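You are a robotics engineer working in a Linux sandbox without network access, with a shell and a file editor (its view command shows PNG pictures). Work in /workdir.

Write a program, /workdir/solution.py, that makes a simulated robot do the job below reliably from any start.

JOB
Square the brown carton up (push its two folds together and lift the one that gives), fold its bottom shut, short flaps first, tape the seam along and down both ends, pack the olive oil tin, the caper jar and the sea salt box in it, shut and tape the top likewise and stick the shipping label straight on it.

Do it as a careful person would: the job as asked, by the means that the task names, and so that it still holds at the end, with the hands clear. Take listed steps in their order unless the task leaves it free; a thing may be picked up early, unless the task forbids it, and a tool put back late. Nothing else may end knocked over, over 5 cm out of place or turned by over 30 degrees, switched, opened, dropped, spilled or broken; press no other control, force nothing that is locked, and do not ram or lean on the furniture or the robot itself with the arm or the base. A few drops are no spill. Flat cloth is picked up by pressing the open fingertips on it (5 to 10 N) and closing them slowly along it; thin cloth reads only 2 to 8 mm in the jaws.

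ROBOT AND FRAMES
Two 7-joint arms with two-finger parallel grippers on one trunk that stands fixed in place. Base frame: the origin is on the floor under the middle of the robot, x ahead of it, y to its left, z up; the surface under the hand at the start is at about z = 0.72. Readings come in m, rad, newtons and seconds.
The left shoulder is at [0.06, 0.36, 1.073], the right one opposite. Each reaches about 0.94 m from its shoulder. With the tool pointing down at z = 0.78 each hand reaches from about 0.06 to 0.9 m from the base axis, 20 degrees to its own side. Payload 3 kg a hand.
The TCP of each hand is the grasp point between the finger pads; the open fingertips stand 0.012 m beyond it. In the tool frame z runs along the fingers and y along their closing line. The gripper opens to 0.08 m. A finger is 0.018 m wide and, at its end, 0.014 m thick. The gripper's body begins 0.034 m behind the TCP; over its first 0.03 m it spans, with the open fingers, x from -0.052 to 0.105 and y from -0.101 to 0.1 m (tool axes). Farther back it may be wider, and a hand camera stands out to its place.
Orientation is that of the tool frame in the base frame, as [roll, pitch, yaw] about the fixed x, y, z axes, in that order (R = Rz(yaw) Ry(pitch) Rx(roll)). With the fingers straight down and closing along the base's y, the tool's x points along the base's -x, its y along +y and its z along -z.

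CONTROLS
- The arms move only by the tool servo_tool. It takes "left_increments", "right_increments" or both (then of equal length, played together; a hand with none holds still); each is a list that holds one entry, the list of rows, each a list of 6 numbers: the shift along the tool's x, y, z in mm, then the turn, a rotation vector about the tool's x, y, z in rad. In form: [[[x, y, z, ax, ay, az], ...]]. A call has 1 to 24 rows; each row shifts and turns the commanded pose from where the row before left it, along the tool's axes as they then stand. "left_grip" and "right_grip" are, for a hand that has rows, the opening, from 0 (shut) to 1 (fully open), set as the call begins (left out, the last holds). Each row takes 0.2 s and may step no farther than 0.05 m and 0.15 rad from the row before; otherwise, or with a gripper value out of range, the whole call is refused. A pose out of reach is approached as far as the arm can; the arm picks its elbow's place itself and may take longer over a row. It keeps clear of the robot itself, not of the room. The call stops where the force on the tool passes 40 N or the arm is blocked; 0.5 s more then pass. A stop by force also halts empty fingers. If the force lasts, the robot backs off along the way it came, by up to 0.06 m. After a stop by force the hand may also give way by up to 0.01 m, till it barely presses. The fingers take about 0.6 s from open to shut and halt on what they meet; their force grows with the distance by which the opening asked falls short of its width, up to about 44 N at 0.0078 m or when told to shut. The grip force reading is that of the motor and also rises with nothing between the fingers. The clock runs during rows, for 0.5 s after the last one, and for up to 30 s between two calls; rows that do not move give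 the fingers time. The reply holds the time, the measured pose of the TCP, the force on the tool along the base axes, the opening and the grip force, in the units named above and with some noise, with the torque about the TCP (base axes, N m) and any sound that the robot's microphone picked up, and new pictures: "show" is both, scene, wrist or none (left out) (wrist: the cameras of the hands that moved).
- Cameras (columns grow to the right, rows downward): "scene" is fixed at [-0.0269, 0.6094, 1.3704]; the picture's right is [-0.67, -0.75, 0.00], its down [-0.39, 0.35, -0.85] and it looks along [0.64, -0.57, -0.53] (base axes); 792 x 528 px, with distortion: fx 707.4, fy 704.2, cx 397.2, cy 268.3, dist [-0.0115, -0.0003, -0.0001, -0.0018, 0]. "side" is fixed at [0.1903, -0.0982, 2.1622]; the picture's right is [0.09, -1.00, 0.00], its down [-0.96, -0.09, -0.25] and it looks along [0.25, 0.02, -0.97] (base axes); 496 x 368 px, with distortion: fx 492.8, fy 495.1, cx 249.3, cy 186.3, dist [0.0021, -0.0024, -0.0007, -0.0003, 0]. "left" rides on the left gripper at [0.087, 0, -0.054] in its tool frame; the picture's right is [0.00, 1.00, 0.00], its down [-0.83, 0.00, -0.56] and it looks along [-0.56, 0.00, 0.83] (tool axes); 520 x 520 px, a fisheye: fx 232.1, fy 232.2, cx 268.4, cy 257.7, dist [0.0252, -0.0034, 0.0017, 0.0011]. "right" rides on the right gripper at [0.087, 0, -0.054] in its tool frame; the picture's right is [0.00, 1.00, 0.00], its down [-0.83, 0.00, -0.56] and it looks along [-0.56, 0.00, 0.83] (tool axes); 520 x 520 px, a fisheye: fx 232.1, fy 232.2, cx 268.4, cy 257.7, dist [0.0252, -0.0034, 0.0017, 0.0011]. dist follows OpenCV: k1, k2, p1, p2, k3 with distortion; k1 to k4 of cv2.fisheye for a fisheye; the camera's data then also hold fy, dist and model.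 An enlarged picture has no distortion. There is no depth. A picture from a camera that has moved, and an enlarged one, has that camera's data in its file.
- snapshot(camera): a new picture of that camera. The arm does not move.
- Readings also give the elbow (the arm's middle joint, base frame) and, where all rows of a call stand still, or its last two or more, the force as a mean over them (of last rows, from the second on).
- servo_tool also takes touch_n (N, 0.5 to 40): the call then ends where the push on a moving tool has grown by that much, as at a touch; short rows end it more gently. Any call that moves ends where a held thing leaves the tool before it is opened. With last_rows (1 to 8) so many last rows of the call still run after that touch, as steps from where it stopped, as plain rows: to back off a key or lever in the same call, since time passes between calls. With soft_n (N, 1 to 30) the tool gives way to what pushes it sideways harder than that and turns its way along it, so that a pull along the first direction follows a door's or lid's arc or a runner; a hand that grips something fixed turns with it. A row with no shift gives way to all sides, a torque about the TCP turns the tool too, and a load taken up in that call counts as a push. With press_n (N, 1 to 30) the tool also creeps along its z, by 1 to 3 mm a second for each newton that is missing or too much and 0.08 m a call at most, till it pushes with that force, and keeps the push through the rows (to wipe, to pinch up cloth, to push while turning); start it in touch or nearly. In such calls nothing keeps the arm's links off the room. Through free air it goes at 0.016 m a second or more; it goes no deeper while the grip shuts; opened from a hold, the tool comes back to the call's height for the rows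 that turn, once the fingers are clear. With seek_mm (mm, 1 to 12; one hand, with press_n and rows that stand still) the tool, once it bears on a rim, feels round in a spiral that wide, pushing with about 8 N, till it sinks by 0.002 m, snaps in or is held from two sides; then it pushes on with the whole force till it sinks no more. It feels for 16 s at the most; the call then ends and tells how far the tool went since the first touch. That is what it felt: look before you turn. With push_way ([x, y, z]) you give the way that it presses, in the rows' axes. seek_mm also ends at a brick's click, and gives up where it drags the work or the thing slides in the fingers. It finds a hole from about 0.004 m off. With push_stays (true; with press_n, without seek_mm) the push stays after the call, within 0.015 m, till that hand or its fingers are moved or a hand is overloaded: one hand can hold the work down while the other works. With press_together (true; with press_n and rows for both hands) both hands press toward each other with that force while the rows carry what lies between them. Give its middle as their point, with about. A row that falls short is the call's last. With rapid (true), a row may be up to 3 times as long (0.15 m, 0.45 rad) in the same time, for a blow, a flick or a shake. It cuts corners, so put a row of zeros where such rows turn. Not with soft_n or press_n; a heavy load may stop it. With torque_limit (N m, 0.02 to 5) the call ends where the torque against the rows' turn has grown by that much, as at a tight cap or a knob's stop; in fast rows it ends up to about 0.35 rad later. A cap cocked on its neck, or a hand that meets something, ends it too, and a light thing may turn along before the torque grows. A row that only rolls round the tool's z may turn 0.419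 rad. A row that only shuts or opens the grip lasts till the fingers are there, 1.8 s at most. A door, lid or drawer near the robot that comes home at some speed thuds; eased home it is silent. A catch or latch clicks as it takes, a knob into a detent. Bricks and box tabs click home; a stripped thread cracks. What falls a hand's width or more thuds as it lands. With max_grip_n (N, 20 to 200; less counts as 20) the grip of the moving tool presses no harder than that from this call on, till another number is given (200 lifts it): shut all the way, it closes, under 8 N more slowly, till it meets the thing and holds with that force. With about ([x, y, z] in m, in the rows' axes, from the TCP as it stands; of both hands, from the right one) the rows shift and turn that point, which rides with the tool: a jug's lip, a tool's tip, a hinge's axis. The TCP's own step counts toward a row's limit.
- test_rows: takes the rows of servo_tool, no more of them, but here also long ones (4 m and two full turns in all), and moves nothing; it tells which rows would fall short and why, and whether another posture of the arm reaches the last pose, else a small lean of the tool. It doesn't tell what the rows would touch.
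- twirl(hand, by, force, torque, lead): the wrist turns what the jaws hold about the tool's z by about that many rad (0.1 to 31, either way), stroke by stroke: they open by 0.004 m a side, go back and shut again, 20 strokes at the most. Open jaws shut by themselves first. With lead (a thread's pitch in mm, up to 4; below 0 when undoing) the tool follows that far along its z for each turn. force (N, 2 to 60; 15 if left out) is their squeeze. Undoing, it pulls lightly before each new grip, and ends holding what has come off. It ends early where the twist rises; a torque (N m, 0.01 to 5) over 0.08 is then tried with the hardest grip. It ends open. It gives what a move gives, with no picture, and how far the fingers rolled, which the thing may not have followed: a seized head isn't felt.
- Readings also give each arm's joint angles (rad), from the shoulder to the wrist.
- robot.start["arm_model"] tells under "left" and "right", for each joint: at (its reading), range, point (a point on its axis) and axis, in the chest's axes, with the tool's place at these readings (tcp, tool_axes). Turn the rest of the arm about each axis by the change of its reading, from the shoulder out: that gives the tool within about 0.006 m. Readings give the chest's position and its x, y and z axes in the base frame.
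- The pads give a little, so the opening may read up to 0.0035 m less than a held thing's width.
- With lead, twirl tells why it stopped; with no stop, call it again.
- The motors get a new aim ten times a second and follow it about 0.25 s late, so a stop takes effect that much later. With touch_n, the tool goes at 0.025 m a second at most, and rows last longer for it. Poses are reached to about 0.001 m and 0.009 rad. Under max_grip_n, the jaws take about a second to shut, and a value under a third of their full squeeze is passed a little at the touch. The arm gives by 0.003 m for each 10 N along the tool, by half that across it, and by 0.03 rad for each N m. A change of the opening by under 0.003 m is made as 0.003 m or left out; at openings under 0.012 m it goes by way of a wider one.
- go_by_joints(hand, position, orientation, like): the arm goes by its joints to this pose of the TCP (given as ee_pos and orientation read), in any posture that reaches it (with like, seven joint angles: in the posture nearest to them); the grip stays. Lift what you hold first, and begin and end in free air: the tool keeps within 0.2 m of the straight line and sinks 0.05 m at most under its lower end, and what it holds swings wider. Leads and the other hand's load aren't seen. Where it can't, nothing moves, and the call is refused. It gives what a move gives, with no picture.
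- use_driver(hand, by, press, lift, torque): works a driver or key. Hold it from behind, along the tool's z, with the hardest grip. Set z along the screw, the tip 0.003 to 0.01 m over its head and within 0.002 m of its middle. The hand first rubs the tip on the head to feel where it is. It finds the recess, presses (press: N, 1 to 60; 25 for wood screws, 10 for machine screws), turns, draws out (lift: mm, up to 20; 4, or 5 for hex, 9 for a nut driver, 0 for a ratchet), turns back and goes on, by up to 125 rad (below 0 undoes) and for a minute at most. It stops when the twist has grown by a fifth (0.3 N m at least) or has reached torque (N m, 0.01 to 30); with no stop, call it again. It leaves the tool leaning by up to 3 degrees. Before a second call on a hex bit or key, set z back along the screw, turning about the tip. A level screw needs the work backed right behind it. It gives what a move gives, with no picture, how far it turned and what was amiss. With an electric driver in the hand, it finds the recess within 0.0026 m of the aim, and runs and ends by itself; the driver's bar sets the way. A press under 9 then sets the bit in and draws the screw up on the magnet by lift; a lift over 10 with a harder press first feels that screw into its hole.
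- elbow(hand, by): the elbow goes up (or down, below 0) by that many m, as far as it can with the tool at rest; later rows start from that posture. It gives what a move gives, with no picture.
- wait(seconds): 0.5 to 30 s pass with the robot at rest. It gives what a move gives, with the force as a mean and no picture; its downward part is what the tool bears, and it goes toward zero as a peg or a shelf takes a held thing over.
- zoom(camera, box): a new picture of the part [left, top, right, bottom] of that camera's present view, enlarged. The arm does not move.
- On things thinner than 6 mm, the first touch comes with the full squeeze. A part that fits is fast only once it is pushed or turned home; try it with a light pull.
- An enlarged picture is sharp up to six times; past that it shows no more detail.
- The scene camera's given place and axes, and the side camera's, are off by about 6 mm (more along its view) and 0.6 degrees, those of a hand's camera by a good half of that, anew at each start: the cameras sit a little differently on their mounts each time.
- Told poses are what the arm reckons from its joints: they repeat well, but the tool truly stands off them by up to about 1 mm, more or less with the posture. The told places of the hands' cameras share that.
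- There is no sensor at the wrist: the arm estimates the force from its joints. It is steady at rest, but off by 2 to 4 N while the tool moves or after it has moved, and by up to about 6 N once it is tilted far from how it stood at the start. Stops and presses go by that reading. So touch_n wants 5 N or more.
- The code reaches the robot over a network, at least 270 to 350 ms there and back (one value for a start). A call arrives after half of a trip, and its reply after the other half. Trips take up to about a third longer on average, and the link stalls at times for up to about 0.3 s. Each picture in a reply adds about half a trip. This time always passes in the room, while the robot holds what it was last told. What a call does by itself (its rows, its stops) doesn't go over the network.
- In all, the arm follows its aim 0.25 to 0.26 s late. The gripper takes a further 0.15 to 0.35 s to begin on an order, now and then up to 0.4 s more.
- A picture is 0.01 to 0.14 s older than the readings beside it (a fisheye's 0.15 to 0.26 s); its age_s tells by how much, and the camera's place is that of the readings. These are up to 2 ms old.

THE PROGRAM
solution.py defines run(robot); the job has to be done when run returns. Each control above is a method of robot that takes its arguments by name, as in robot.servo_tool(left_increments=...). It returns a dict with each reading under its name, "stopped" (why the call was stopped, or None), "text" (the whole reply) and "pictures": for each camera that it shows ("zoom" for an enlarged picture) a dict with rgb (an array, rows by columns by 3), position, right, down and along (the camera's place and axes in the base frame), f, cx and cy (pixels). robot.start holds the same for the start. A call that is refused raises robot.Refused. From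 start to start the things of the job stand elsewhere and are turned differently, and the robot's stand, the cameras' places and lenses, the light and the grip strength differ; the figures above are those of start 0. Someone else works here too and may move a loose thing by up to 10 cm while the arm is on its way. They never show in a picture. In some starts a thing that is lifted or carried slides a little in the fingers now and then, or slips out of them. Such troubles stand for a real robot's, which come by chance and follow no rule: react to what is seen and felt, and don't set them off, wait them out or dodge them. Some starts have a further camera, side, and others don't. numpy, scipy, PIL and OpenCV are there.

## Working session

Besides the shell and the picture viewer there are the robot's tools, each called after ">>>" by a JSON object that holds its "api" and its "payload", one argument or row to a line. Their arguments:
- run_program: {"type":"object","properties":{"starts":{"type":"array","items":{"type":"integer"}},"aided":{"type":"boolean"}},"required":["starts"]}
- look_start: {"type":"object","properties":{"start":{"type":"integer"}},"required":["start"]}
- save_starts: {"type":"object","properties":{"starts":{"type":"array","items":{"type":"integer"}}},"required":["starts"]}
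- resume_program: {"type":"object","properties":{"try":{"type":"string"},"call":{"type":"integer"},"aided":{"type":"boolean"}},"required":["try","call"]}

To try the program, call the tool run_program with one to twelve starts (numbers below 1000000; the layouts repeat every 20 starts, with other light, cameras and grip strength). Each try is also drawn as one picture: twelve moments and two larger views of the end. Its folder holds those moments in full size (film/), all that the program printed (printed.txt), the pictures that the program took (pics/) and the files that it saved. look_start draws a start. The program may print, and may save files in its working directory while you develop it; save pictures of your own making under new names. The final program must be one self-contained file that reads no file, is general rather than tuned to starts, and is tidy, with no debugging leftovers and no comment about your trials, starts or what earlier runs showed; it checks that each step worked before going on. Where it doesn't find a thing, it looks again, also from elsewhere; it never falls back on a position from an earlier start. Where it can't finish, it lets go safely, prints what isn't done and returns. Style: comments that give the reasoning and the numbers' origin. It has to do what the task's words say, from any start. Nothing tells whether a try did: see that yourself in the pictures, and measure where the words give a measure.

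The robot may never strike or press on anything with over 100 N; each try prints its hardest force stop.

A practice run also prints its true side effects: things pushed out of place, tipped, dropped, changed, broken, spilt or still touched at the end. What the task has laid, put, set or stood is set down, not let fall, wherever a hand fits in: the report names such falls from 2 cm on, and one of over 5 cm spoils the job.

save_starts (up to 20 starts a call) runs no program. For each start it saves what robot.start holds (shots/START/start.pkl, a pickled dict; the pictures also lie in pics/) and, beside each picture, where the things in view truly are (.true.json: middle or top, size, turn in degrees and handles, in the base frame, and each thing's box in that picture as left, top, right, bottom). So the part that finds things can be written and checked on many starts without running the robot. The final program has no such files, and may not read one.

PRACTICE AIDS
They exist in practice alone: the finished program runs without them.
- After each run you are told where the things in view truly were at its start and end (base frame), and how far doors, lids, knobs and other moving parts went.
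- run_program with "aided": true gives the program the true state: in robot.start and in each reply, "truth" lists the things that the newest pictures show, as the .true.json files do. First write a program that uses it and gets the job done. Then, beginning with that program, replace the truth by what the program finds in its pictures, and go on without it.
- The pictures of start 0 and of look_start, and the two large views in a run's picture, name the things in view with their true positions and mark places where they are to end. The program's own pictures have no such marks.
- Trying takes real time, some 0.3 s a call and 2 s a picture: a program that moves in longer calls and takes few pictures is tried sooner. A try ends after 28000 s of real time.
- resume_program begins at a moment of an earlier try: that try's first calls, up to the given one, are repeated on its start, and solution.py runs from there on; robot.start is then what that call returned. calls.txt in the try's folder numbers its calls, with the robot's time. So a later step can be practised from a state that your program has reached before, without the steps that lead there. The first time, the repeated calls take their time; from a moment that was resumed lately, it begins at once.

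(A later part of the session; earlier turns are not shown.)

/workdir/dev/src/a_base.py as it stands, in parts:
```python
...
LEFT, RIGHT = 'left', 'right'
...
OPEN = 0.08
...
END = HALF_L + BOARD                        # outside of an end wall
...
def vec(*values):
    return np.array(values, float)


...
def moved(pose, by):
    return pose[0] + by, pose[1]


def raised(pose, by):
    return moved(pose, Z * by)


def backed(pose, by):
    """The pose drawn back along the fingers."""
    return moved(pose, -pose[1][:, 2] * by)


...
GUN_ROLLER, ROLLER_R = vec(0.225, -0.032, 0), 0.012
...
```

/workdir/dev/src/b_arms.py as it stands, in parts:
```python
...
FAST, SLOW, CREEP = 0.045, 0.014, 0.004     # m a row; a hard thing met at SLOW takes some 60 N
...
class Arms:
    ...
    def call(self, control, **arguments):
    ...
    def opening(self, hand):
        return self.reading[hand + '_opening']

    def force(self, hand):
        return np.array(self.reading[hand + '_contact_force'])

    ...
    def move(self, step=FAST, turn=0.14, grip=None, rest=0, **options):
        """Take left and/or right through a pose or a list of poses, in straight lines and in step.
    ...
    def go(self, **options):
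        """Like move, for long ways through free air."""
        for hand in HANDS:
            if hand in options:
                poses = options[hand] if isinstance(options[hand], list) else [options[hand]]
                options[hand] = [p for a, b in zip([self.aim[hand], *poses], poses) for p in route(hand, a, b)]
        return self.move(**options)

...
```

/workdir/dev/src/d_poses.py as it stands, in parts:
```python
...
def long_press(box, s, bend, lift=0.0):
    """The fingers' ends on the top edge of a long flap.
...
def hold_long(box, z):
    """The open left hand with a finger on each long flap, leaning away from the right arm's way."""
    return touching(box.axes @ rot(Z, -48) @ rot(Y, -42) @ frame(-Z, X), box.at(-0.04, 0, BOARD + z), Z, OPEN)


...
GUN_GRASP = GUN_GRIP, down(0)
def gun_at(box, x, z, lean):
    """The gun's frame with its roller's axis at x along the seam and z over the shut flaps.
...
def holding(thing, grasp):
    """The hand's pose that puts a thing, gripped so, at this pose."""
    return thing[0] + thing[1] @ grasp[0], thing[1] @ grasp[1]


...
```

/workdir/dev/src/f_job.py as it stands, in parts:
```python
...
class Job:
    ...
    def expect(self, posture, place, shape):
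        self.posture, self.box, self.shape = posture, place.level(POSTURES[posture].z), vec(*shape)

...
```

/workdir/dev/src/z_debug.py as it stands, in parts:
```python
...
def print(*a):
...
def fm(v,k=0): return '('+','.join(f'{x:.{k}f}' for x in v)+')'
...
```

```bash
        arms.grip(LEFT, 0)
        arms.move(left=pull, step=0.005)
        # As on the leaflet, it goes in the middle of one half of the top. It hangs at 47 degrees:
        # its far end touches first, and then the hand lets it down.
        spot = box.shifted(LABEL_L / 2, HALF_W + BOARD - LABEL_W / 2)

        def laying(x, z, pitch):
            return label_pinch(spot, x, 0, z, pitch)
        arms.go(left=laying(-0.067, 0.11, 35), step=0.02, turn=0.07, rest=3)
        arms.move(left=[laying(-0.067, 0.069, 35), laying(-0.078, 0.054, 35), laying(-0.086, 0.038, 40),
                        laying(-0.089, 0.025, 48), laying(-0.088, 0.017, 55)], step=CREEP, turn=0.04, rest=2)
        arms.grip(LEFT, 0.012)
        arms.move(left=laying(-0.118, 0.02, 55), step=0.003, rest=2)
        arms.move(left=[laying(-0.135, 0.035, 55), laying(-0.135, 0.1, 70)], step=0.01)
        arms.go(left=top_grip(spot.shifted(-0.019, 0), RIM_UPRIGHT + 0.08, 0), grip=0.03)
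        for x in (-0.019, -0.057, -0.09):
            pressing = top_grip(spot.shifted(x, 0), RIM_UPRIGHT - 0.003, 0)
            arms.move(left=raised(pressing, 0.025), step=0.02)
            arms.move(left=pressing, step=CREEP, rest=2)
            arms.move(left=raised(pressing, 0.03), step=0.01)
        self.see_carton()

    def steps(self):
        return [('finding the things', self.survey),
                ('making room', self.slide_flat),
                ('squaring the carton', self.square),
                ('turning its bottom up', self.upend),
                ('folding the short bottom flaps', self.fold_bottom_short),
                ('moving it to where it is taped', self.shift_to_station),
                ('folding the long bottom flaps', self.fold_long),
                ('taping the bottom', self.tape),
                ('laying it on its end', self.lay_on_end),
                ('standing it on its bottom', self.stand_up),
                ('opening the top', self.splay),
                *((f'packing the {name}', lambda name=name: self.pack(name)) for name in GOODS),
                ('raising the long top flaps', self.unsplay),
                ('folding the short top flaps', self.fold_top_short),
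                ('folding the long top flaps', self.fold_long),
                ('taping the top', self.tape),
                ('sticking the label on', self.stick_label)]
E
cd /workdir/dev/src; python3 - <<'E'
s=open('c_vision.py').read()
s=s.replace('''def find_leaflet(''','''def refit_good(name, place, view):
    """The place from a close view, or None if the good is not there any more."""
    tint = (SALT, 'white') if name == SALT else name
    numbers, agree = fit(good_model(name, GOODS[name]), place.numbers, (0.005, 0.005, 4), [view], tint)
    return Place(*numbers) if agree > 0.35 else None


def find_leaflet(''')
open('c_vision.py','w').write(s)
E
cat > /workdir/dev/src/z_debug.py <<'E'

# ================================================================ DEV ONLY
import json, pickle, base64, traceback, time, zlib
np.set_printoptions(precision=1, suppress=True, linewidth=200)
class D: log=None; n=0; truth={}; first={}; pics=0; last=[]; t0=0
def print(*a):
    if D.log is None: D.log=open('log.txt','w')
    D.log.write(' '.join(str(x) for x in a)+'\n'); D.log.flush()
def fm(v,k=0): return '('+','.join(f'{x:.{k}f}' for x in v)+')'
def fp(p): return 'None' if p is None else ('(%.0f,%.0f,%.1f)'%(p.origin[0]*1000,p.origin[1]*1000,p.yaw) if isinstance(p,Place) else str(p))
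def enc(o):
    if isinstance(o,(Place,Eye,Room)): return {'__c':type(o).__name__,**{k:enc(v) for k,v in vars(o).items()}}
    if isinstance(o,dict): return {k:enc(v) for k,v in o.items()}
    if type(o) in (list,tuple): return type(o)(enc(v) for v in o)
    if isinstance(o,np.ndarray) and o.size>3000: return o.astype(np.float16)
    return o
def dec(o):
    if isinstance(o,dict) and '__c' in o:
        x=object.__new__(globals()[o['__c']]); vars(x).update({k:dec(v) for k,v in o.items() if k!='__c'}); return x
    if isinstance(o,dict): return {k:dec(v) for k,v in o.items()}
    if type(o) in (list,tuple): return type(o)(dec(v) for v in o)
    if isinstance(o,np.ndarray) and o.dtype==np.float16: return o.astype(float)
    return o
_call=Arms.call
def call(self,control,**kw):
    D.n+=1
    try: r=_call(self,control,**kw)
    except Trouble as t: D.n-=1; print('  REFUSED',str(t)[:200]); raise
    for t in r.get('truth',[]) or []: D.truth[t['name']]=t
    ex=[l for l in r['text'].split('\n') if l and not l.startswith(('clock','left_','right_','chest','camera','picture')) and 'joints allow' not in l and 'every row' not in l]
    if control in('snapshot','zoom'): ex=[l for l in ex if l.startswith('heard')]
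    ex=[l for l in ex if set(l[6:].replace(',',' ').split())!={'rip'}]
    if ex: print(f'  #{D.n}',control[:5],' | '.join(ex)[:260])
    if 'left_ee_pos' in r:
        with open('q.txt','a') as f:
            f.write(f"{D.n} {r['clock']:.0f} {control[:5]} "+' '.join(f"{h[0].upper()}{fm(np.array(r[h+'_ee_pos'])*1000)} F{fm(r[h+'_contact_force'])} o{r[h+'_opening']*1000:.1f} q{fm(r[h+'_joint angles'],1)}" for h in HANDS)+'\n')
        for h in HANDS:
            if np.linalg.norm(r[h+'_contact_force'])>26: print(f'  #{D.n} FORCE',h,fm(r[h+'_contact_force']))
    return r
Arms.call=call
_view=Job.view
def view(self,hand):
    old=D.truth; D.truth={}
    v=_view(self,hand); name=f'v{D.n:03d}{hand[0]}'; v.name=name; v.truth=D.truth; D.truth={**old,**D.truth}
    cv2.imwrite(name+'.png',v.picture['rgb'][...,::-1])
    json.dump({**{k:np.asarray(x).tolist() for k,x in v.picture.items() if k!='rgb'},'hand':hand,'mount':v.eye.mount.tolist(),'cast':v.eye.cast.tolist(),'level':v.eye.table_level,'truth':v.truth},open(name+'.json','w'))
    for n,t in v.truth.items():
        if n in (*GOODS,'red tape gun','brown carton') and 'centre' in t:
            if n in D.first and math.dist(D.first[n],t['centre'])>0.006 and n!='brown carton': print(f'  #{D.n} moved {n} {fm(np.array(D.first[n])*1000)}->{fm(np.array(t["centre"])*1000)} yaw{t["yaw"]} tilt{t["tilt"]}')
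            D.first[n]=t['centre']
    return v
Job.view=view
def carton_error(blocks,yaw,T,lying):
    walls=blocks[::3]; mid=walls[:,0]+walls[:,1:].sum(1)/2; es=[]
    for n in ('brown carton','brown carton back wall','brown carton left wall','brown carton right wall'):
        if n in T:
            d=mid-T[n]['centre']; es.append(d[np.argmin(np.linalg.norm(d,axis=1))])
    s='e'+fm(np.mean(es,0)*1000,1)+'max%.1f'%(np.linalg.norm(es,axis=1).max()*1000) if es else ''
    if 'brown carton' in T: s+=' dyaw%.1f'%wrap(yaw-T['brown carton']['yaw'],period=90)
    return s+' '+' '.join(''.join(w[0] if w!='back' else 'k' for w in k.split()[2:])+f"={T[k]['now']:.0f}" for k in sorted(T) if 'now' in T[k] and 'carton' in k and abs(T[k]['now'])>2.5 and 'back wall' not in k and 'right wall' not in k)
_locate=Job.locate
def locate(self,posture,guess,views):
    numbers,agree=_locate(self,posture,guess,views); T={k:t for v in views for k,t in v.truth.items()}
    with open('fits.txt','a') as f: f.write(json.dumps([[k for k,p in POSTURES.items() if p is posture][0],list(guess),[v.name for v in views],list(numbers),agree])+'\n')
    print(f'  #{D.n} see {fp(Place(*numbers[:3]))} d{fm((numbers-guess)[:2]*1000)} {fm(numbers[3:])} a{agree:.2f}',carton_error(posture.model(numbers),numbers[2],T,False))
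    return numbers,agree
Job.locate=locate
def thing_error(p,n):
    t=D.truth.get(n)
    if not p or not t or 'centre' not in t: return ''
    off={'red tape gun':('handles',7,0),'shipping label':('centre',0,90)}.get(n,('centre',0,0)); c=t[off[0]]; c=c[0] if off[0]=='handles' else c
    e=Place(c[0],c[1],t['yaw']+off[2]).local(p.origin)*1000
    return 'e(%.1f,%.1f,%.1f)'%(e[0]-off[1]+5.5*(n==TIN),e[1],0 if n==JAR else wrap(p.yaw-t['yaw']-off[2],period=360 if n in(TIN,'red tape gun') else 180))
def logged(name,thing=None):
    f=globals()[name]
    def g(*a,**k):
        t=time.process_time(); r=f(*a,**k); t=time.process_time()-t
        if isinstance(r,Plan): print(f'  {name} {fp(r.choice)} {r.blocking or ""} {t:.1f}s')
        else: n=thing or a[0]; print(f'  {name} {n[-3:]} {fp(r)}',thing_error(r,n))
        return r
    g.__name__=name; globals()[name]=g
for _n in [n for n in globals() if n.startswith('plan_')]+['find_good','refit_good']: logged(_n)
logged('find_gun','red tape gun'); logged('find_label','shipping label')
def run(robot):
    job=Job(robot); first=0
    if 'RESUME' in globals():
        S=pickle.loads(zlib.decompress(base64.b64decode(RESUME))); first=S['k']; D.n+=S['n']; vars(job).update(dec(S['job'])); job.arms.aim=S['aim']
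    try:
        for k,(name,step) in enumerate(job.steps()):
            if k<first: continue
            if k>=globals().get('LAST',99): break
            pickle.dump(dict(k=k,n=D.n,aim=job.arms.aim,job=enc({a:v for a,v in vars(job).items() if a not in('arms','clouds')})),open(f'state{k}.pkl','wb'))
            print(f"[{k}] {name} #{D.n} t{job.arms.reading['clock']:.0f}")
            job.do(name,step) if hasattr(job,'do') else step()
            if k==0:
                print('  cal',carton_error(job.carton_blocks(),job.box.yaw,D.truth,True),[fm(e.mount*1000,1) for e in job.eyes.values()],fp(job.box))
        print('DONE',f"t{job.arms.reading['clock']:.0f}")
    except Exception as e:
        print('FAILED',f'#{D.n}',repr(e)[:300]); print(''.join(f'{f.name}:{f.lineno} ' for f in traceback.extract_tb(e.__traceback__)))
        for c in ('scene',*HANDS): cv2.imwrite(f'z_{c}.png',robot.snapshot(camera=c)['pictures'][c]['rgb'][...,::-1])
E
cat > /workdir/dev/B <<'E'
#!/usr/bin/env python3
"""B [run_dir_prefix stage] [last=N] [extra.py]: build the debug solution.py (optionally resuming at a stage)"""
import sys,glob,pickle,base64,zlib,os
src=''.join(open(f).read() for f in sorted(glob.glob('/workdir/dev/src/[a-fz]_*.py')))
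a=[x for x in sys.argv[1:] if not x.startswith('last=') and not x.endswith('.py')]
for x in sys.argv[1:]:
    if x.startswith('last='): src+=f'\nLAST={x[5:]}\n'
    if x.endswith('.py'): src+='\n'+open('/workdir/dev/'+x).read()
if a:
    d=glob.glob(f'/workdir/runs/{a[0]}*')[0]; raw=open(f'{d}/state{a[1]}.pkl','rb').read()
    src+=f'\nRESUME={base64.b64encode(zlib.compress(raw))!r}\n'; print('resume',os.path.basename(d),'call',pickle.loads(raw)['n'])
compile(src,'s','exec'); open('/workdir/solution.py','w').write(src)
E
chmod +x /workdir/dev/B; cd /workdir; dev/B; python3 -m pyflakes solution.py 2>/dev/null | head; python3 -c "
exec(open('solution.py').read()); Clouds()"; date
```

```text
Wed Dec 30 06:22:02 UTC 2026
```

```bash
cd /workdir; wc -l solution.py dev/src/*
```

```text
  1793 solution.py
   213 dev/src/a_base.py
   149 dev/src/b_arms.py
   320 dev/src/c_vision.py
   225 dev/src/d_poses.py
   313 dev/src/e_room.py
   473 dev/src/f_job.py
   100 dev/src/z_debug.py
  3586 total
```

>>> {"api": "run_program", "payload": {
  "starts": [5],
  "aided": true
}}

```text
start 5: the program ran to its end; ended at 345 s after 134 calls; force stops 0; side effects: order right is still touched; order back bottom is still touched; picture: runs/060_start5/film.png
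truly, at the start (base frame, m): brown carton middle [0.518, -0.125, 0.722], turned -90.0 degrees; olive oil tin middle [0.422, 0.16, 0.74], turned -38.0 degrees; brown carton inside top [0.473, -0.125, 0.793], turned -90.0 degrees; caper jar middle [0.596, 0.136, 0.753], turned -19.0 degrees; sea salt box middle [0.755, 0.088, 0.74], turned -99.0 degrees; shipping label middle [0.743, -0.045, 0.795], turned -90.0 degrees; brown carton back top flap middle [0.604, -0.265, 0.731], turned to 0.0 degrees (shut 90.0, open 0.0); brown carton back wall middle [0.518, -0.265, 0.731], turned to 178.0 degrees (shut 90.0, open 0.0); brown carton front top flap middle [0.604, -0.125, 0.722], turned to 0.0 degrees (shut 90.0, open 0.0); green lid middle [0.513, 0.265, 0.732], turned -90.0 degrees; brown carton right top flap middle [0.6, -0.3, 0.724], turned to -0.0 degrees (shut 90.0, open 0.0); brown carton left top flap middle [0.6, -0.09, 0.728], turned to 0.0 degrees (shut 90.0, open 0.0); blue lid middle [0.598, 0.265, 0.732], turned -90.0 degrees; brown carton right wall middle [0.518, -0.3, 0.724], turned to 2.0 degrees (shut 90.0, open 0.0); brown carton left wall middle [0.518, -0.09, 0.728], turned to 2.0 degrees (shut 90.0, open 0.0); black lid middle [0.428, 0.265, 0.732], turned -90.0 degrees
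truly, at the end (base frame, m): brown carton middle [0.248, -0.231, 0.795], turned -158.0 degrees; olive oil tin middle [0.422, 0.16, 0.74], turned -38.0 degrees; brown carton inside top [0.236, -0.299, 0.843], turned -158.0 degrees; caper jar middle [0.596, 0.136, 0.753], turned -19.0 degrees; sea salt box middle [0.755, 0.088, 0.74], turned -99.0 degrees; shipping label middle [0.743, -0.045, 0.795], turned -90.0 degrees; brown carton left wall middle [0.34, -0.269, 0.872], turned to 87.2 degrees (shut 90.0, open 0.0); brown carton left bottom flap middle [0.283, -0.278, 0.886], turned to 89.7 degrees (shut 90.0, open 0.0); brown carton left top flap middle [0.393, -0.269, 0.809], turned to 0.2 degrees (shut 90.0, open 0.0); brown carton front bottom flap middle [0.223, -0.265, 0.841], turned to 89.1 degrees (shut 90.0, open 0.0); brown carton back bottom flap middle [0.235, -0.336, 0.85], turned to 89.8 degrees (shut 90.0, open 0.0); red tape gun middle [0.556, -0.474, 0.749], turned 10.0 degrees; brown carton back wall middle [0.276, -0.37, 0.818], turned to 92.8 degrees (shut 90.0, open 0.0); brown carton front top flap middle [0.304, -0.231, 0.729], turned to 0.1 degrees (shut 90.0, open 0.0); brown carton back top flap middle [0.331, -0.369, 0.752], turned to 0.6 degrees (shut 90.0, open 0.0)
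truly, parts that move: brown carton back top flap turns from 90 (shut) to 0 (open) degrees: 0 at the start, -0.1 to 6.9 on the way, 0.6 at the end; brown carton back wall turns from 90 (shut) to 0 (open) degrees: 178 at the start, 77.1 to 178 on the way, 92.8 at the end; brown carton front top flap turns from 90 (shut) to 0 (open) degrees: 0 at the start, -3.8 to 1.4 on the way, 0.1 at the end; brown carton right top flap turns from 90 (shut) to 0 (open) degrees: -0 at the start, -0 to -0 on the way, -0 at the end; brown carton left top flap turns from 90 (shut) to 0 (open) degrees: 0 at the start, 0 to 0.2 on the way, 0.2 at the end; brown carton right wall turns from 90 (shut) to 0 (open) degrees: 2 at the start, 2 to 102.9 on the way, 87.2 at the end; brown carton left wall turns from 90 (shut) to 0 (open) degrees: 2 at the start, 2 to 102.9 on the way, 87.2 at the end; brown carton left bottom flap turns from 90 (shut) to 0 (open) degrees: 0 at the start, 0 to 137 on the way, 89.7 at the end
```

```bash
cd /workdir; dev/L 220
```

```text
/workdir/runs/060_start5
[0] finding the things #1 t1
  find_gun gun (471,-508,10.4) e(1.2,0.8,0.4)
  find_label bel (743,-46,-0.1) e(-0.3,-1.1,-0.1)
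  find_good tin (421,163,-37.6) e(2.3,1.9,0.4)
  find_good jar (596,134,45.0) e(0.8,-1.8,0.0)
  find_good box (756,86,81.6) e(1.7,0.8,0.6)
  plan_bottom (482,-202,38.0)  0.0s
  plan_top (468,-170,41.2)  0.0s
  plan_short_flaps (482,-202,80.0)  0.0s
  plan_clamping (482,-202,0.0)  0.0s
  cal e(-0.3,-0.3,-0.1)max0.8 dyaw-0.1  ['(0.9,-0.7,-0.7,3.9,-4.5,2.9)', '(0.9,1.8,6.3,-4.9,-0.0,1.9)'] (518,-125,-0.1)
[1] making room #8 t11
  plan_squaring (473,-110,-12.1)  1.5s
  plan_sliding (0.025, 0, 0)  0.1s
  #18 see (478,-112,-11.4) d(5,-1) (2) a0.93 e(-0.2,-0.5,-0.5)max1.5 
  plan_squaring (478,-112,-11.4)  0.1s
[2] squaring the carton #18 t37
  #22 FORCE right (-5,-27,2)
  #33 see (464,-179,-11.7) d(-0,1) (59) a0.88 e(-0.1,-0.3,-0.2)max0.9 dyaw0.3 lw=59
[3] turning its bottom up #33 t76
  plan_short_flaps (482,-202,80.0)  0.0s
  #51 see (481,-205,79.9) d(-1,-3) (26,1,0,0,0) a0.75 e(-0.1,-0.3,0.0)max1.1 dyaw-0.1 lw=63
[4] folding the short bottom flaps #51 t117
  #62 see (481,-204,76.4) d(0,2) (3,82,0,76,-2) a0.75 e(-0.0,-0.5,0.0)max0.9 dyaw0.4 lbf=84 lw=87 rbf=77
[5] moving it to where it is taped #62 t150
  plan_bottom (482,-202,38.0)  0.0s
  #73 see (481,-201,37.8) d(-0,1) (3,85,-0,76,-0) a0.91 e(-0.3,-0.2,0.0)max1.0 dyaw-0.2 lbf=84 lw=87 rbf=77
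[6] folding the long bottom flaps #73 t175
  #92 see (498,-202,36.5) d(17,-0) (3,84,87,87,89) a0.73 e(-0.1,-0.1,0.0)max0.4 dyaw-0.5 kbf=90 ktf=7 fbf=90 ftf=-4 lbf=90 lw=87 rbf=90
[7] taping the bottom #92 t231
  find_gun gun (471,-508,10.6) e(1.3,0.8,0.6)
  #106 servo heard: snap
  #131 see (499,-215,35.5) d(1,-13) (7,84,88,87,90) a0.04 e(123.5,13.0,12.7)max176.0 dyaw13.5 kbf=90 fbf=89 lbf=90 lw=87
FAILED #131 Trouble('the carton is not as expected')
run:1787 tape:1639 see_carton:1273 
```

View /workdir/runs/060_start5/film.png

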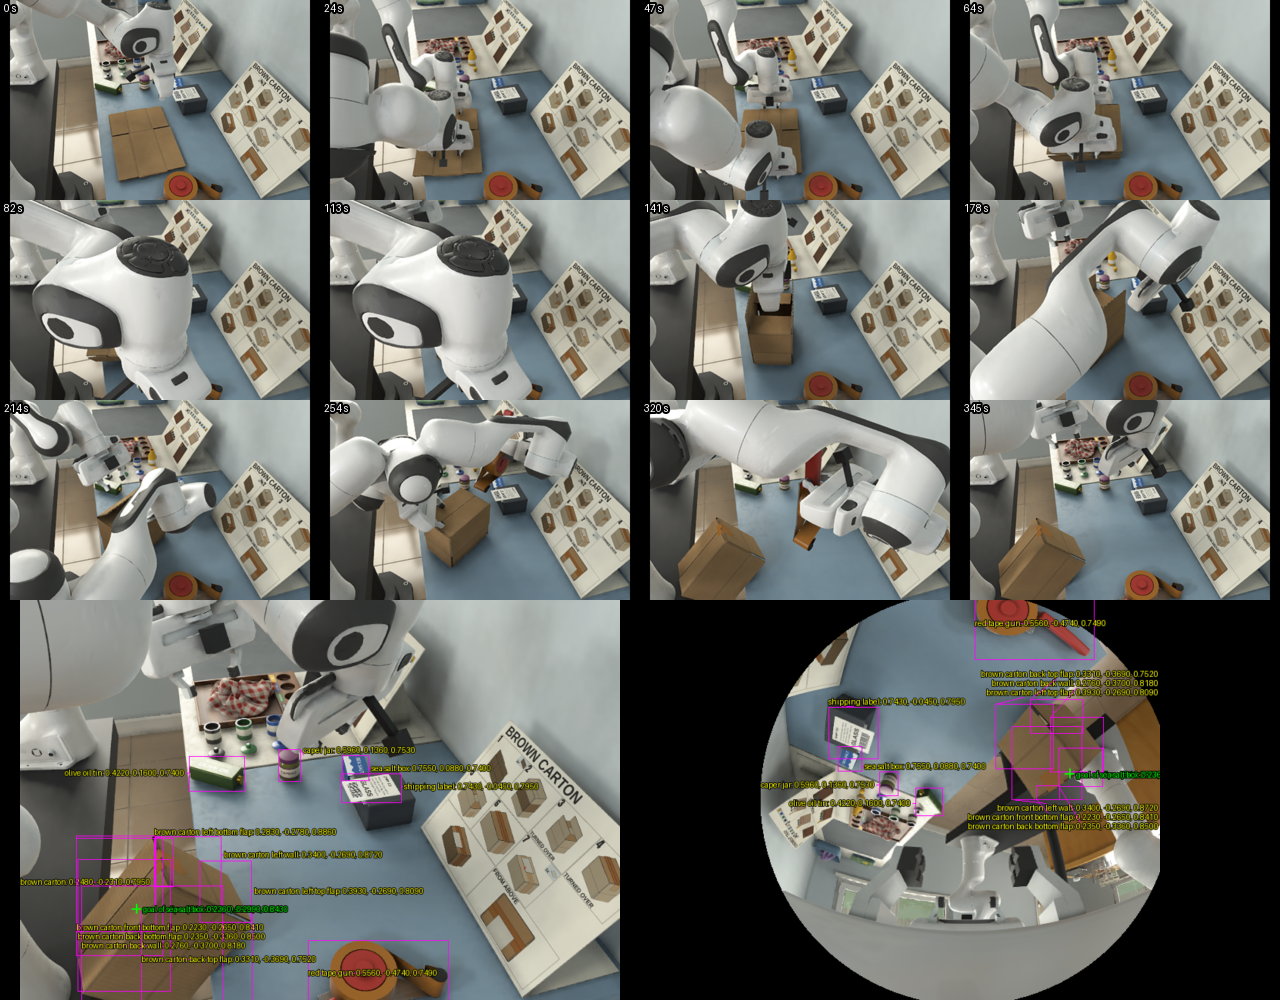

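```bash
cd /workdir/runs/060_start5; sed -n '/^74 /,/^124 /p' q.txt | sed -E 's/ q\([^)]*\)//g' | cut -c1-120; ls film; cd /workdir; dev/M 3 420 'film/*09*' 'film/*10*' v092r
```

```text
74 178 servo L(412,-104,1128) F(0,-2,-0) o40.3 R(614,-373,1069) F(1,-1,2) o60.2
75 180 servo L(474,-170,1041) F(1,-0,0) o80.0 R(615,-374,1069) F(-0,-2,1) o60.2
76 181 servo L(474,-170,977) F(2,-1,0) o80.0 R(614,-374,1069) F(0,-1,1) o60.2
77 186 servo L(463,-179,900) F(-1,-1,3) o80.0 R(614,-374,1069) F(1,-1,2) o60.2
78 188 servo L(463,-179,900) F(-1,-2,3) o80.0 R(529,-262,984) F(2,-1,2) o60.2
79 194 servo L(463,-179,899) F(0,-1,2) o80.0 R(504,-231,961) F(2,-1,9) o60.2
80 196 servo L(438,-146,1025) F(1,-2,2) o80.0 R(504,-230,960) F(2,-1,9) o60.2
81 198 servo L(433,-141,981) F(1,-2,2) o60.2 R(503,-230,960) F(2,-0,9) o60.2
82 203 servo L(457,-174,961) F(-1,-3,8) o60.2 R(504,-230,959) F(4,1,6) o60.2
83 210 servo L(469,-186,907) F(3,-2,6) o60.2 R(494,-217,907) F(1,0,9) o60.2
84 212 servo L(469,-186,907) F(3,-3,7) o60.2 R(536,-199,907) F(1,-2,10) o60.2
85 214 servo L(438,-146,988) F(2,-3,0) o60.2 R(536,-199,907) F(2,-0,8) o60.2
86 220 servo L(362,-210,992) F(3,-3,-0) o80.0 R(536,-199,907) F(0,-1,8) o60.2
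87 222 servo L(421,-221,925) F(0,-3,3) o80.0 R(536,-199,907) F(1,-1,7) o60.2
88 225 servo L(438,-227,908) F(-6,-4,14) o79.7 R(535,-199,907) F(1,-1,6) o60.2
89 228 servo L(439,-226,908) F(-4,-4,14) o79.7 R(576,-250,1072) F(1,-0,1) o60.2
90 229 servo L(439,-226,908) F(-4,-5,14) o79.7 R(576,-251,1100) F(2,-0,1) o60.2
91 231 go_by L(439,-226,908) F(-3,-4,14) o79.7 R(550,-300,1126) F(-0,1,3) o60.2
93 235 go_by L(439,-226,908) F(-3,-4,13) o79.7 R(510,-501,969) F(-2,-1,1) o60.2
95 237 servo L(439,-226,908) F(-4,-3,15) o79.7 R(510,-500,811) F(-2,-0,4) o49.9
96 239 servo L(439,-226,908) F(-4,-3,14) o79.7 R(510,-500,751) F(-1,-1,2) o49.9
97 241 servo L(439,-226,908) F(-3,-3,14) o79.7 R(509,-500,751) F(-0,0,3) o22.1
98 243 servo L(439,-226,908) F(-3,-3,14) o79.7 R(510,-500,791) F(-0,-1,-2) o22.1
99 246 servo L(439,-226,908) F(-3,-3,13) o79.7 R(511,-500,1112) F(-1,-0,-2) o22.1
100 252 servo L(439,-226,908) F(-3,-4,13) o79.7 R(663,-158,1166) F(2,-2,-5) o22.1
101 254 servo L(439,-226,908) F(-3,-3,14) o79.7 R(698,-57,1069) F(1,-2,-3) o22.1
102 256 servo L(439,-226,908) F(-3,-3,14) o79.7 R(693,-60,1018) F(1,-1,-1) o22.1
103 258 servo L(439,-226,908) F(-3,-3,14) o79.7 R(678,-72,1020) F(5,3,-4) o22.4
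104 264 servo L(439,-226,908) F(-3,-3,14) o79.7 R(629,-107,1082) F(9,4,14) o24.3
105 267 servo L(439,-226,908) F(-4,-4,14) o79.7 R(593,-134,1079) F(7,4,-4) o29.1
106 269 servo L(457,-224,950) F(1,-2,-0) o80.0 R(592,-135,1079) F(2,-2,-2) o22.1
107 275 servo L(396,-76,990) F(2,-2,0) o80.0 R(591,-135,1079) F(2,-2,-3) o22.1
108 277 servo L(461,-151,925) F(1,0,1) o80.0 R(591,-136,1079) F(1,-0,-2) o22.1
109 280 servo L(461,-153,904) F(1,-0,5) o80.0 R(591,-136,1079) F(1,0,-2) o22.1
110 286 servo L(460,-153,904) F(-1,-1,5) o80.0 R(442,-245,1088) F(3,1,-1) o22.1
111 289 servo L(461,-153,902) F(1,-1,1) o80.0 R(369,-300,1078) F(1,-2,-3) o22.1
112 294 servo L(461,-153,902) F(2,-1,0) o80.0 R(309,-343,1045) F(1,-0,-3) o22.1
113 300 servo L(461,-153,902) F(1,-1,0) o80.0 R(303,-348,984) F(1,0,-2) o22.1
114 302 servo L(461,-153,902) F(1,-1,0) o80.0 R(303,-348,978) F(1,-2,-2) o22.1
115 304 servo L(461,-153,902) F(1,-1,-0) o80.0 R(322,-334,998) F(2,-1,-3) o22.1
116 306 servo L(461,-153,902) F(1,-2,0) o80.0 R(331,-327,1005) F(-1,-2,-2) o22.1
117 308 servo L(461,-153,902) F(1,-1,0) o80.0 R(340,-320,1011) F(1,-0,-2) o22.1
118 310 servo L(461,-153,902) F(1,-1,0) o80.0 R(323,-334,1011) F(3,1,-1) o22.1
119 313 servo L(461,-153,902) F(3,-2,1) o80.0 R(558,-409,1160) F(1,0,-5) o22.1
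120 315 servo L(460,-153,960) F(1,-1,-1) o80.0 R(558,-409,1159) F(-0,-0,-4) o22.1
121 316 servo L(460,-152,1100) F(2,-3,0) o80.0 R(557,-408,1159) F(1,0,-3) o22.1
122 320 go_by L(450,251,1100) F(0,-1,0) o80.0 R(557,-408,1159) F(0,-2,-3) o22.1
123 325 servo L(450,250,1100) F(-0,-0,0) o80.0 R(511,-499,1110) F(-0,-1,-3) o22.1
124 328 servo L(450,250,1100) F(0,-1,0) o80.0 R(509,-501,776) F(-2,-2,-1) o22.1
00_0s.png
01_24s.png
02_47s.png
03_64s.png
04_82s.png
05_113s.png
06_141s.png
07_178s.png
08_214s.png
09_254s.png
10_320s.png
11_345s.png
```

View /tmp/a.jpg

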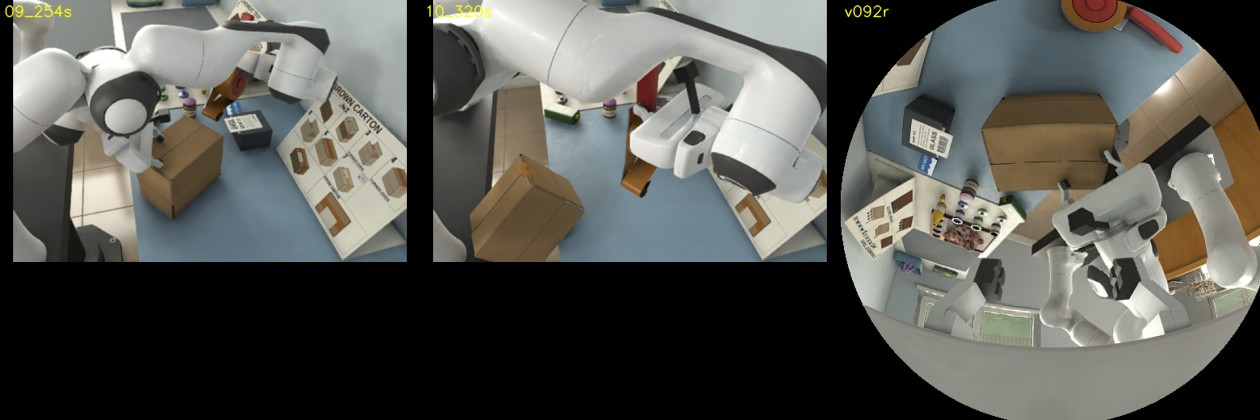

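```bash
cd /workdir; for r in 043 045; do echo "## $r"; sed -n '/^def main/,$p' runs/${r}_start5/solution.py | cut -c1-240; grep -v "rip" runs/${r}_start5/log.txt | cut -c1-150 | head -22; done; grep -n -A8 "^def tape(" runs/045_start5/solution.py | cut -c1-240
```

```text
## 043
def main(b):
    k=Box((0.4785,-0.198),40,0.892)
    tape(b,k)
    look_end(b,k,-1,'a0'); b.move(left=shift(b.cmd['left'],k.C@A(0.05,0.12,0.1))); look_end(b,k,1,'a1')
#1 work r p(640,-198,1184) e(1,-1,2) a0.8 F(2.5,-0.5,-1.9) o22.1
#4 holdboth l p(441,-224,908) e(1,-1,6) a0.4 F(2.0,-2.7,14.6) o79.7
   [] C(518,-251,841) yaw40.0 tilt90 kbf=90.3 kw=92.8 fbf=90.3 ftf=-1.5 lbf=89.9 lw=87.2 rbf=89.9 rw=87.2 
#6 work r p(669,-42,1072) e(1,-0,2) a0.5 F(2.1,-0.5,-1.7) o22.1
#8 on r p(650,-58,1022) e(3,1,2) a1.7 F(6.1,3.2,-2.9) o22.1
#10 top r p(568,-127,1083) e(1,-0,2) a0.5 F(2.4,0.4,4.1) o22.1
   [] C(518,-251,841) yaw40.0 tilt90 kbf=90.3 kw=92.8 fbf=90.3 ftf=-1.3 lbf=90.0 lw=87.2 rbf=90.0 rw=87.2 
#16 side l p(440,-151,908) e(1,-1,6) a0.1 F(1.1,-1.3,12.7) o80.0
#18 edge r p(356,-304,1082) e(1,1,2) a0.9 F(1.7,-0.4,4.6) o22.1
#20 round r p(288,-360,1028) e(1,0,-1) a0.3 F(0.9,-0.6,-2.3) o22.1
#21 in r p(295,-355,1026) e(-1,-0,-1) a1.3 F(-3.4,-3.9,-2.2) o22.1
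#22 leg r p(295,-355,1009) e(-0,-0,-1) a1.2 F(-0.5,-2.5,-2.3) o22.1
#23 leg r p(295,-355,984) e(-1,-0,-1) a1.1 F(-3.4,-2.0,-2.1) o22.1
#24 leg r p(295,-354,962) e(-0,0,-1) a1.3 F(-1.2,-4.7,-2.5) o22.1
[-0.445  0.236  0.01   2.471  0.482  1.962 -0.686]
#25 cut48 r p(303,-348,970) e(0,-0,-2) a1.0 F(-2.4,-5.0,-3.8) o22.4
#26 cut44 r p(310,-342,979) e(-1,-1,-0) a0.7 F(-4.6,-7.6,0.8) o22.4
#27 cut41 r p(316,-336,984) e(-1,-1,-0) a0.9 F(-7.6,-7.8,2.7) o22.4
#28 cut38 r p(322,-333,990) e(-2,-2,1) a1.1 F(-11.6,-11.0,5.1) o22.4
#29 off r p(284,-364,976) e(1,0,-1) a0.3 F(0.6,0.3,-0.8) o22.4
   [off] C(525,-249,841) yaw42.0 tilt90 kbf=90.3 ktf=2.1 kw=92.7 fbf=90.3 lbf=90.0 lw=87.3 rbf=90.0 rw=87.3 
    31 ['heard: snap']
## 045
def main(b):
    k=Box((0.4785,-0.198),40,0.892); r=RR; g=lambda *a:gunp(k,*a); y=k.C[:,1]
    b.cmd['right']=g(-E-r+0.006,-0.05,52) if 0 else b.cmd['right']
    b.move(right=g(-E-r+0.006,-0.054,50),step=0.004,hold=1)
    for th in (44,40,36,32,28,24,20,16):
        out=max(r,0.0224*np.cos(np.radians(th))-0.016*np.sin(np.radians(th)))
        x=b.move(right=g(-E-out+0.005,-0.054,th),turn=0.03,hold=2,tag=f'cut{th}')
        if 'snap' in x['text'] or np.linalg.norm(b.force('right')[:2])>14: break
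    b.move(right=g(-E-0.03,-0.054,35),step=0.004,hold=2,tag='off')
    for d in (0.06,0.09,0.11,0.13): 
        x=b.move(right=g(-E-d,-0.054,10),step=0.006,hold=2,tag=f'off{d}')
    b.move(right=[g(-E-0.08,0.05,20),shift(g(-E,0.08,0),-y*0.2)])
    b.move(left=sidep(k,0.05),step=0.02)
    look_end(b,k,-1,'a0')
#2 cut44 r p(311,-342,996) e(0,-0,-1) a0.1 F(-3.6,-5.8,-2.9) o22.4
    2 ['heard: snap']
#3 off r p(314,-340,1012) e(1,0,0) a1.4 F(0.7,0.3,-0.4) o22.4
#4 off0.06 r p(351,-308,1031) e(1,1,1) a1.3 F(-1.0,-0.5,-2.0) o22.1
#5 off0.09 r p(328,-327,1030) e(1,1,1) a1.3 F(1.0,-1.4,-3.3) o22.1
#6 off0.11 r p(313,-340,1029) e(1,1,-0) a1.3 F(0.9,1.0,-2.8) o22.1
#7 off0.13 r p(297,-352,1029) e(1,1,-1) a1.3 F(1.3,-0.4,-3.4) o22.1
251:def tape(b,k):
252-    C=k.C; r=RR; g=lambda *a:gunp(k,*a); y=C[:,1]
253-    go(b,'right',shift(g(0.06,0.11,-10),-y*0.10),turn=0.1,step=0.03,tag='work')
254-    go(b,'left',diag(k,0.14),gl=0.08); b.move(left=diag(k,0.06),step=0.02); b.move(left=diag(k,-0.009),step=0.005,hold=2,tag='holdboth'); b.state(cams=('left',),name='h')
255-    go(b,'right',g(E+0.02,0.08,-15),g(E+0.03,0.02,-25),turn=0.1,step=0.03,tag='work')
256-    b.move(right=g(E+r+0.012,-0.03,-25),step=0.02)
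257-    b.move(right=g(E+r-0.009,-0.03,-25),step=0.003,hold=2,tag='on')
258-    b.move(right=[g(E+r-0.009,0,-25)]+[g(E+(r-0.008)*np.cos(a),(r-0.004)*np.sin(a),-25+10*np.sin(a)) for a in np.linspace(0,np.pi/2,6)]+[g(0.05,r-0.004,-10)],step=0.005,hold=2,tag='top')
259-    b.state(cams=('left','scene'),name='t')
```

```bash
cd /workdir; cat > dev/x1.py <<'E'
def shots(job,tag,cams=('scene','left')):
    for c in cams:
        r=job.arms.call('snapshot',camera=c); cv2.imwrite(f'x{tag}_{c}.png',r['pictures'][c]['rgb'][...,::-1])
    t=D.truth; a=job.arms
    print(tag,fm(np.array(t['brown carton']['centre'])*1000),t['brown carton']['yaw'],t['brown carton']['tilt'],'gun',t['red tape gun']['tilt'],fm(np.array(t['red tape gun']['centre'])*1000),'F',fm(a.force(RIGHT),1),'o%.1f'%(a.opening(RIGHT)*1000),a.heard); a.heard=''
def test(self):
    arms, box, r = self.arms, self.box, ROLLER_R
    arms.aim[RIGHT]=holding(gun_at(box,END + r - 0.009, -0.03, -25), GUN_GRASP)
    gun=lambda x,z,lean: holding(gun_at(box, x, z, lean), GUN_GRASP)
    corner = [gun(END + (r - 0.008) * math.cos(a), (r - 0.004) * math.sin(a), -25 + 10 * math.sin(a)) for a in np.linspace(0, math.pi / 2, 6)]
    shots(self,0,('scene','left'))
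    for i,w in enumerate(([gun(END + r - 0.009, 0, -25)],corner,[gun(0.095,r-0.004,-14)],[gun(0.08,r-0.004,-12.5)])):
        arms.move(right=w,step=0.005,rest=2); shots(self,i+1,('scene','left'))
        p=arms.call('zoom',camera='scene',box=[380,150,680,400])['pictures']['zoom']; cv2.imwrite(f'xz{i}.png',p['rgb'][...,::-1])
Job.steps=lambda self:[('t',lambda:0)]*7+[('test',lambda:test(self))]
E
dev/B 060 7 x1.py
```

```text
resume 060_start5 call 92
```

>>> {"api": "resume_program", "payload": {
  "try": "060_start5",
  "call": 103,
  "aided": true
}}

```text
start 5: the program ran to its end; ended at 277 s after 19 calls; force stops 0; side effects: order back bottom is still touched; order front bottom is still touched; order gun is still touched; picture: runs/061_start5/film.png
truly, at the start (base frame, m): brown carton middle [0.518, -0.125, 0.722], turned -90.0 degrees; olive oil tin middle [0.422, 0.16, 0.74], turned -38.0 degrees; brown carton inside top [0.473, -0.125, 0.793], turned -90.0 degrees; caper jar middle [0.596, 0.136, 0.753], turned -19.0 degrees; sea salt box middle [0.755, 0.088, 0.74], turned -99.0 degrees; shipping label middle [0.743, -0.045, 0.795], turned -90.0 degrees; brown carton back top flap middle [0.604, -0.265, 0.731], turned to 0.0 degrees (shut 90.0, open 0.0); brown carton back wall middle [0.518, -0.265, 0.731], turned to 178.0 degrees (shut 90.0, open 0.0); brown carton front top flap middle [0.604, -0.125, 0.722], turned to 0.0 degrees (shut 90.0, open 0.0); green lid middle [0.513, 0.265, 0.732], turned -90.0 degrees; brown carton right top flap middle [0.6, -0.3, 0.724], turned to -0.0 degrees (shut 90.0, open 0.0); brown carton left top flap middle [0.6, -0.09, 0.728], turned to 0.0 degrees (shut 90.0, open 0.0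); blue lid middle [0.598, 0.265, 0.732], turned -90.0 degrees; brown carton right wall middle [0.518, -0.3, 0.724], turned to 2.0 degrees (shut 90.0, open 0.0); brown carton left wall middle [0.518, -0.09, 0.728], turned to 2.0 degrees (shut 90.0, open 0.0); black lid middle [0.428, 0.265, 0.732], turned -90.0 degrees
truly, at the end (base frame, m): brown carton middle [0.458, -0.142, 0.841], turned -143.0 degrees; olive oil tin middle [0.422, 0.16, 0.74], turned -38.0 degrees; brown carton inside top [0.501, -0.2, 0.886], turned -143.0 degrees; caper jar middle [0.596, 0.136, 0.753], turned -19.0 degrees; sea salt box middle [0.755, 0.088, 0.74], turned -99.0 degrees; shipping label middle [0.743, -0.045, 0.795], turned -90.0 degrees; brown carton right bottom flap middle [0.442, -0.245, 0.888], turned to 90.0 degrees (shut 90.0, open 0.0); brown carton front bottom flap middle [0.479, -0.171, 0.892], turned to 90.3 degrees (shut 90.0, open 0.0); red tape gun middle [0.635, -0.099, 1.037], turned -155.0 degrees; brown carton back bottom flap middle [0.517, -0.232, 0.892], turned to 90.3 degrees (shut 90.0, open 0.0); brown carton right wall middle [0.412, -0.265, 0.841], turned to 87.2 degrees (shut 90.0, open 0.0); brown carton back wall middle [0.538, -0.261, 0.841], turned to 92.8 degrees (shut 90.0, open 0.0); brown carton left bottom flap middle [0.554, -0.158, 0.888], turned to 90.0 degrees (shut 90.0, open 0.0); brown carton right top flap middle [0.412, -0.265, 0.759], turned to -0.0 degrees (shut 90.0, open 0.0); brown carton front top flap middle [0.457, -0.14, 0.755], turned to -3.5 degrees (shut 90.0, open 0.0); brown carton left wall middle [0.584, -0.138, 0.841], turned to 87.2 degrees (shut 90.0, open 0.0)
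truly, parts that move: brown carton back top flap turns from 90 (shut) to 0 (open) degrees: 0 at the start, -0.1 to 6.9 on the way, 6.6 at the end; brown carton back wall turns from 90 (shut) to 0 (open) degrees: 178 at the start, 77.1 to 178 on the way, 92.8 at the end; brown carton front top flap turns from 90 (shut) to 0 (open) degrees: 0 at the start, -3.8 to 1.4 on the way, -3.5 at the end; brown carton right top flap turns from 90 (shut) to 0 (open) degrees: -0 at the start, -0 to -0 on the way, -0 at the end; brown carton left top flap turns from 90 (shut) to 0 (open) degrees: 0 at the start, 0 to 0 on the way, 0 at the end; brown carton right wall turns from 90 (shut) to 0 (open) degrees: 2 at the start, 2 to 102.9 on the way, 87.2 at the end; brown carton left wall turns from 90 (shut) to 0 (open) degrees: 2 at the start, 2 to 102.9 on the way, 87.2 at the end; brown carton left bottom flap turns from 90 (shut) to 0 (open) degrees: 0 at the start, 0 to 137 on the way, 90 at the end
```

```bash
cd /workdir; dev/L; dev/M 4 380 'xz*' 'x[0-3]_left'
```

```text
/workdir/runs/061_start5
[7] test #93 t260
0 (458,-142,841) -143.0 90 gun 90 (675,-70,970) F (5.1,2.8,-3.6) o22.4 
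1 (458,-142,841) -143.0 90 gun 90 (675,-70,999) F (5.9,3.2,-4.1) o22.4 heard: rip
2 (458,-142,841) -143.0 90 gun 90 (656,-85,1025) F (4.2,1.3,-0.8) o22.4 heard: rip
3 (458,-142,841) -143.0 90 gun 90 (647,-91,1031) F (9.5,4.2,8.4) o23.0 
4 (458,-142,841) -143.0 90 gun 90 (635,-99,1037) F (10.3,3.6,11.4) o24.6 
DONE t276
```

View /tmp/a.jpg

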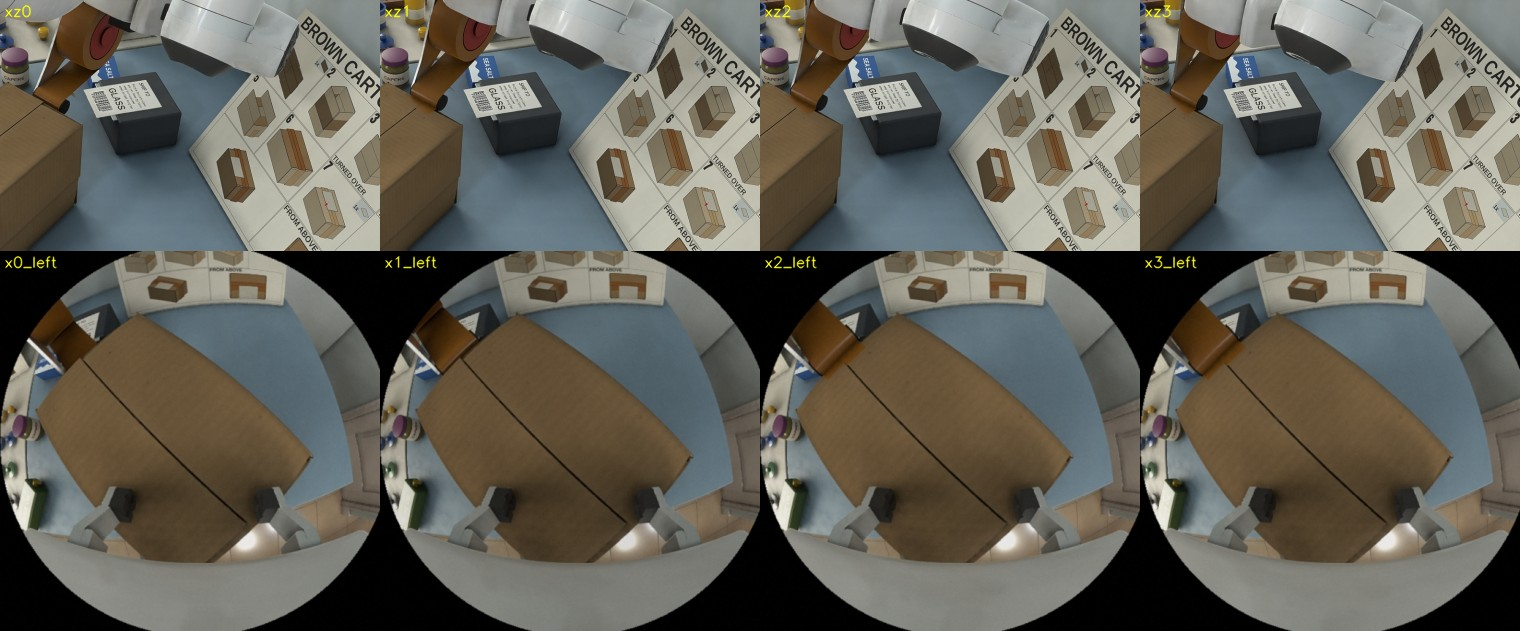

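```bash
cd /workdir; cat > dev/sub.py <<'E'
def sub(f,a,b,n=1):
    f='/workdir/dev/src/'+{'a':'a_base','b':'b_arms','c':'c_vision','d':'d_poses','e':'e_room','f':'f_job','z':'z_debug'}[f]+'.py'
    s=open(f).read(); assert a in s,(f,a); assert n==0 or s.count(a)==1,(s.count(a),a); open(f,'w').write(s.replace(a,b))
def between(f,a,b,new):
    f='/workdir/dev/src/'+{'a':'a_base','b':'b_arms','c':'c_vision','d':'d_poses','e':'e_room','f':'f_job','z':'z_debug'}[f]+'.py'
    s=open(f).read(); assert s.count(a)==1,(s.count(a),a); i=s.index(a); j=s.index(b,i) if b else len(s); open(f,'w').write(s[:i]+new+s[j:])
E
cd dev; python3 - <<'E'
from sub import *
between('f',"        corner = [gun(END + (r - 0.008)","        if 'rip' not in",'''        # The roller clears the step at the ends of the flaps: pushed ahead of the hand, it would jam there.
        arms.move(right=[gun(END + r - 0.009, -0.004, -25), gun(END + r - 0.006, 0.006, -24), gun(END + 0.004, r + 0.005, -20),
                         gun(END - 0.012, r + 0.005, -12), gun(END - 0.018, r - 0.004, -10), gun(0.05, r - 0.004, -5)],
                  step=0.005, rest=2)
''')
between('f',"        # The right hand keeps its flap","        self.expect(self.posture, box, [0, 90",'''        hold = hold_long(box, -0.008)

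        def letting_go(s):
            return [*(long_press(box, s, bend, 0.004) for bend in range(85, 34, -8)), moved(long_press(box, s, 35, 0.03), box.y * s * 0.03)]
        if self.posture == 'upended':
            # The empty carton stays put only if the hold comes down evenly on both flaps.
            arms.move(left=letting_go(1), right=letting_go(-1))
            arms.go(left=hold_long(box, 0.14), right=moved(arms.aim[RIGHT], Z * 0.1 - box.y * 0.1), grip=OPEN)
            arms.move(left=hold_long(box, 0.06), step=0.02)
            arms.move(left=hold, step=0.005, rest=2)
        else:
            # The top's short flaps would push the long ones open again, so the right hand keeps its flap down meanwhile.
            arms.move(right=moved(long_press(box, -1, 92), box.axes @ vec(0.045, -0.012, 0)), step=0.008)
            arms.move(left=letting_go(1))
            arms.go(left=backed(hold, 0.12), grip=OPEN)
            arms.move(left=backed(hold, 0.03), step=0.01)
            arms.move(left=hold, step=CREEP, rest=2)
            arms.move(right=[backed(arms.aim[RIGHT], 0.05), raised(backed(arms.aim[RIGHT], 0.08), 0.12)], step=0.02)
''')
E
cd ..; dev/B 060 6
```

```text
resume 060_start5 call 73
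```

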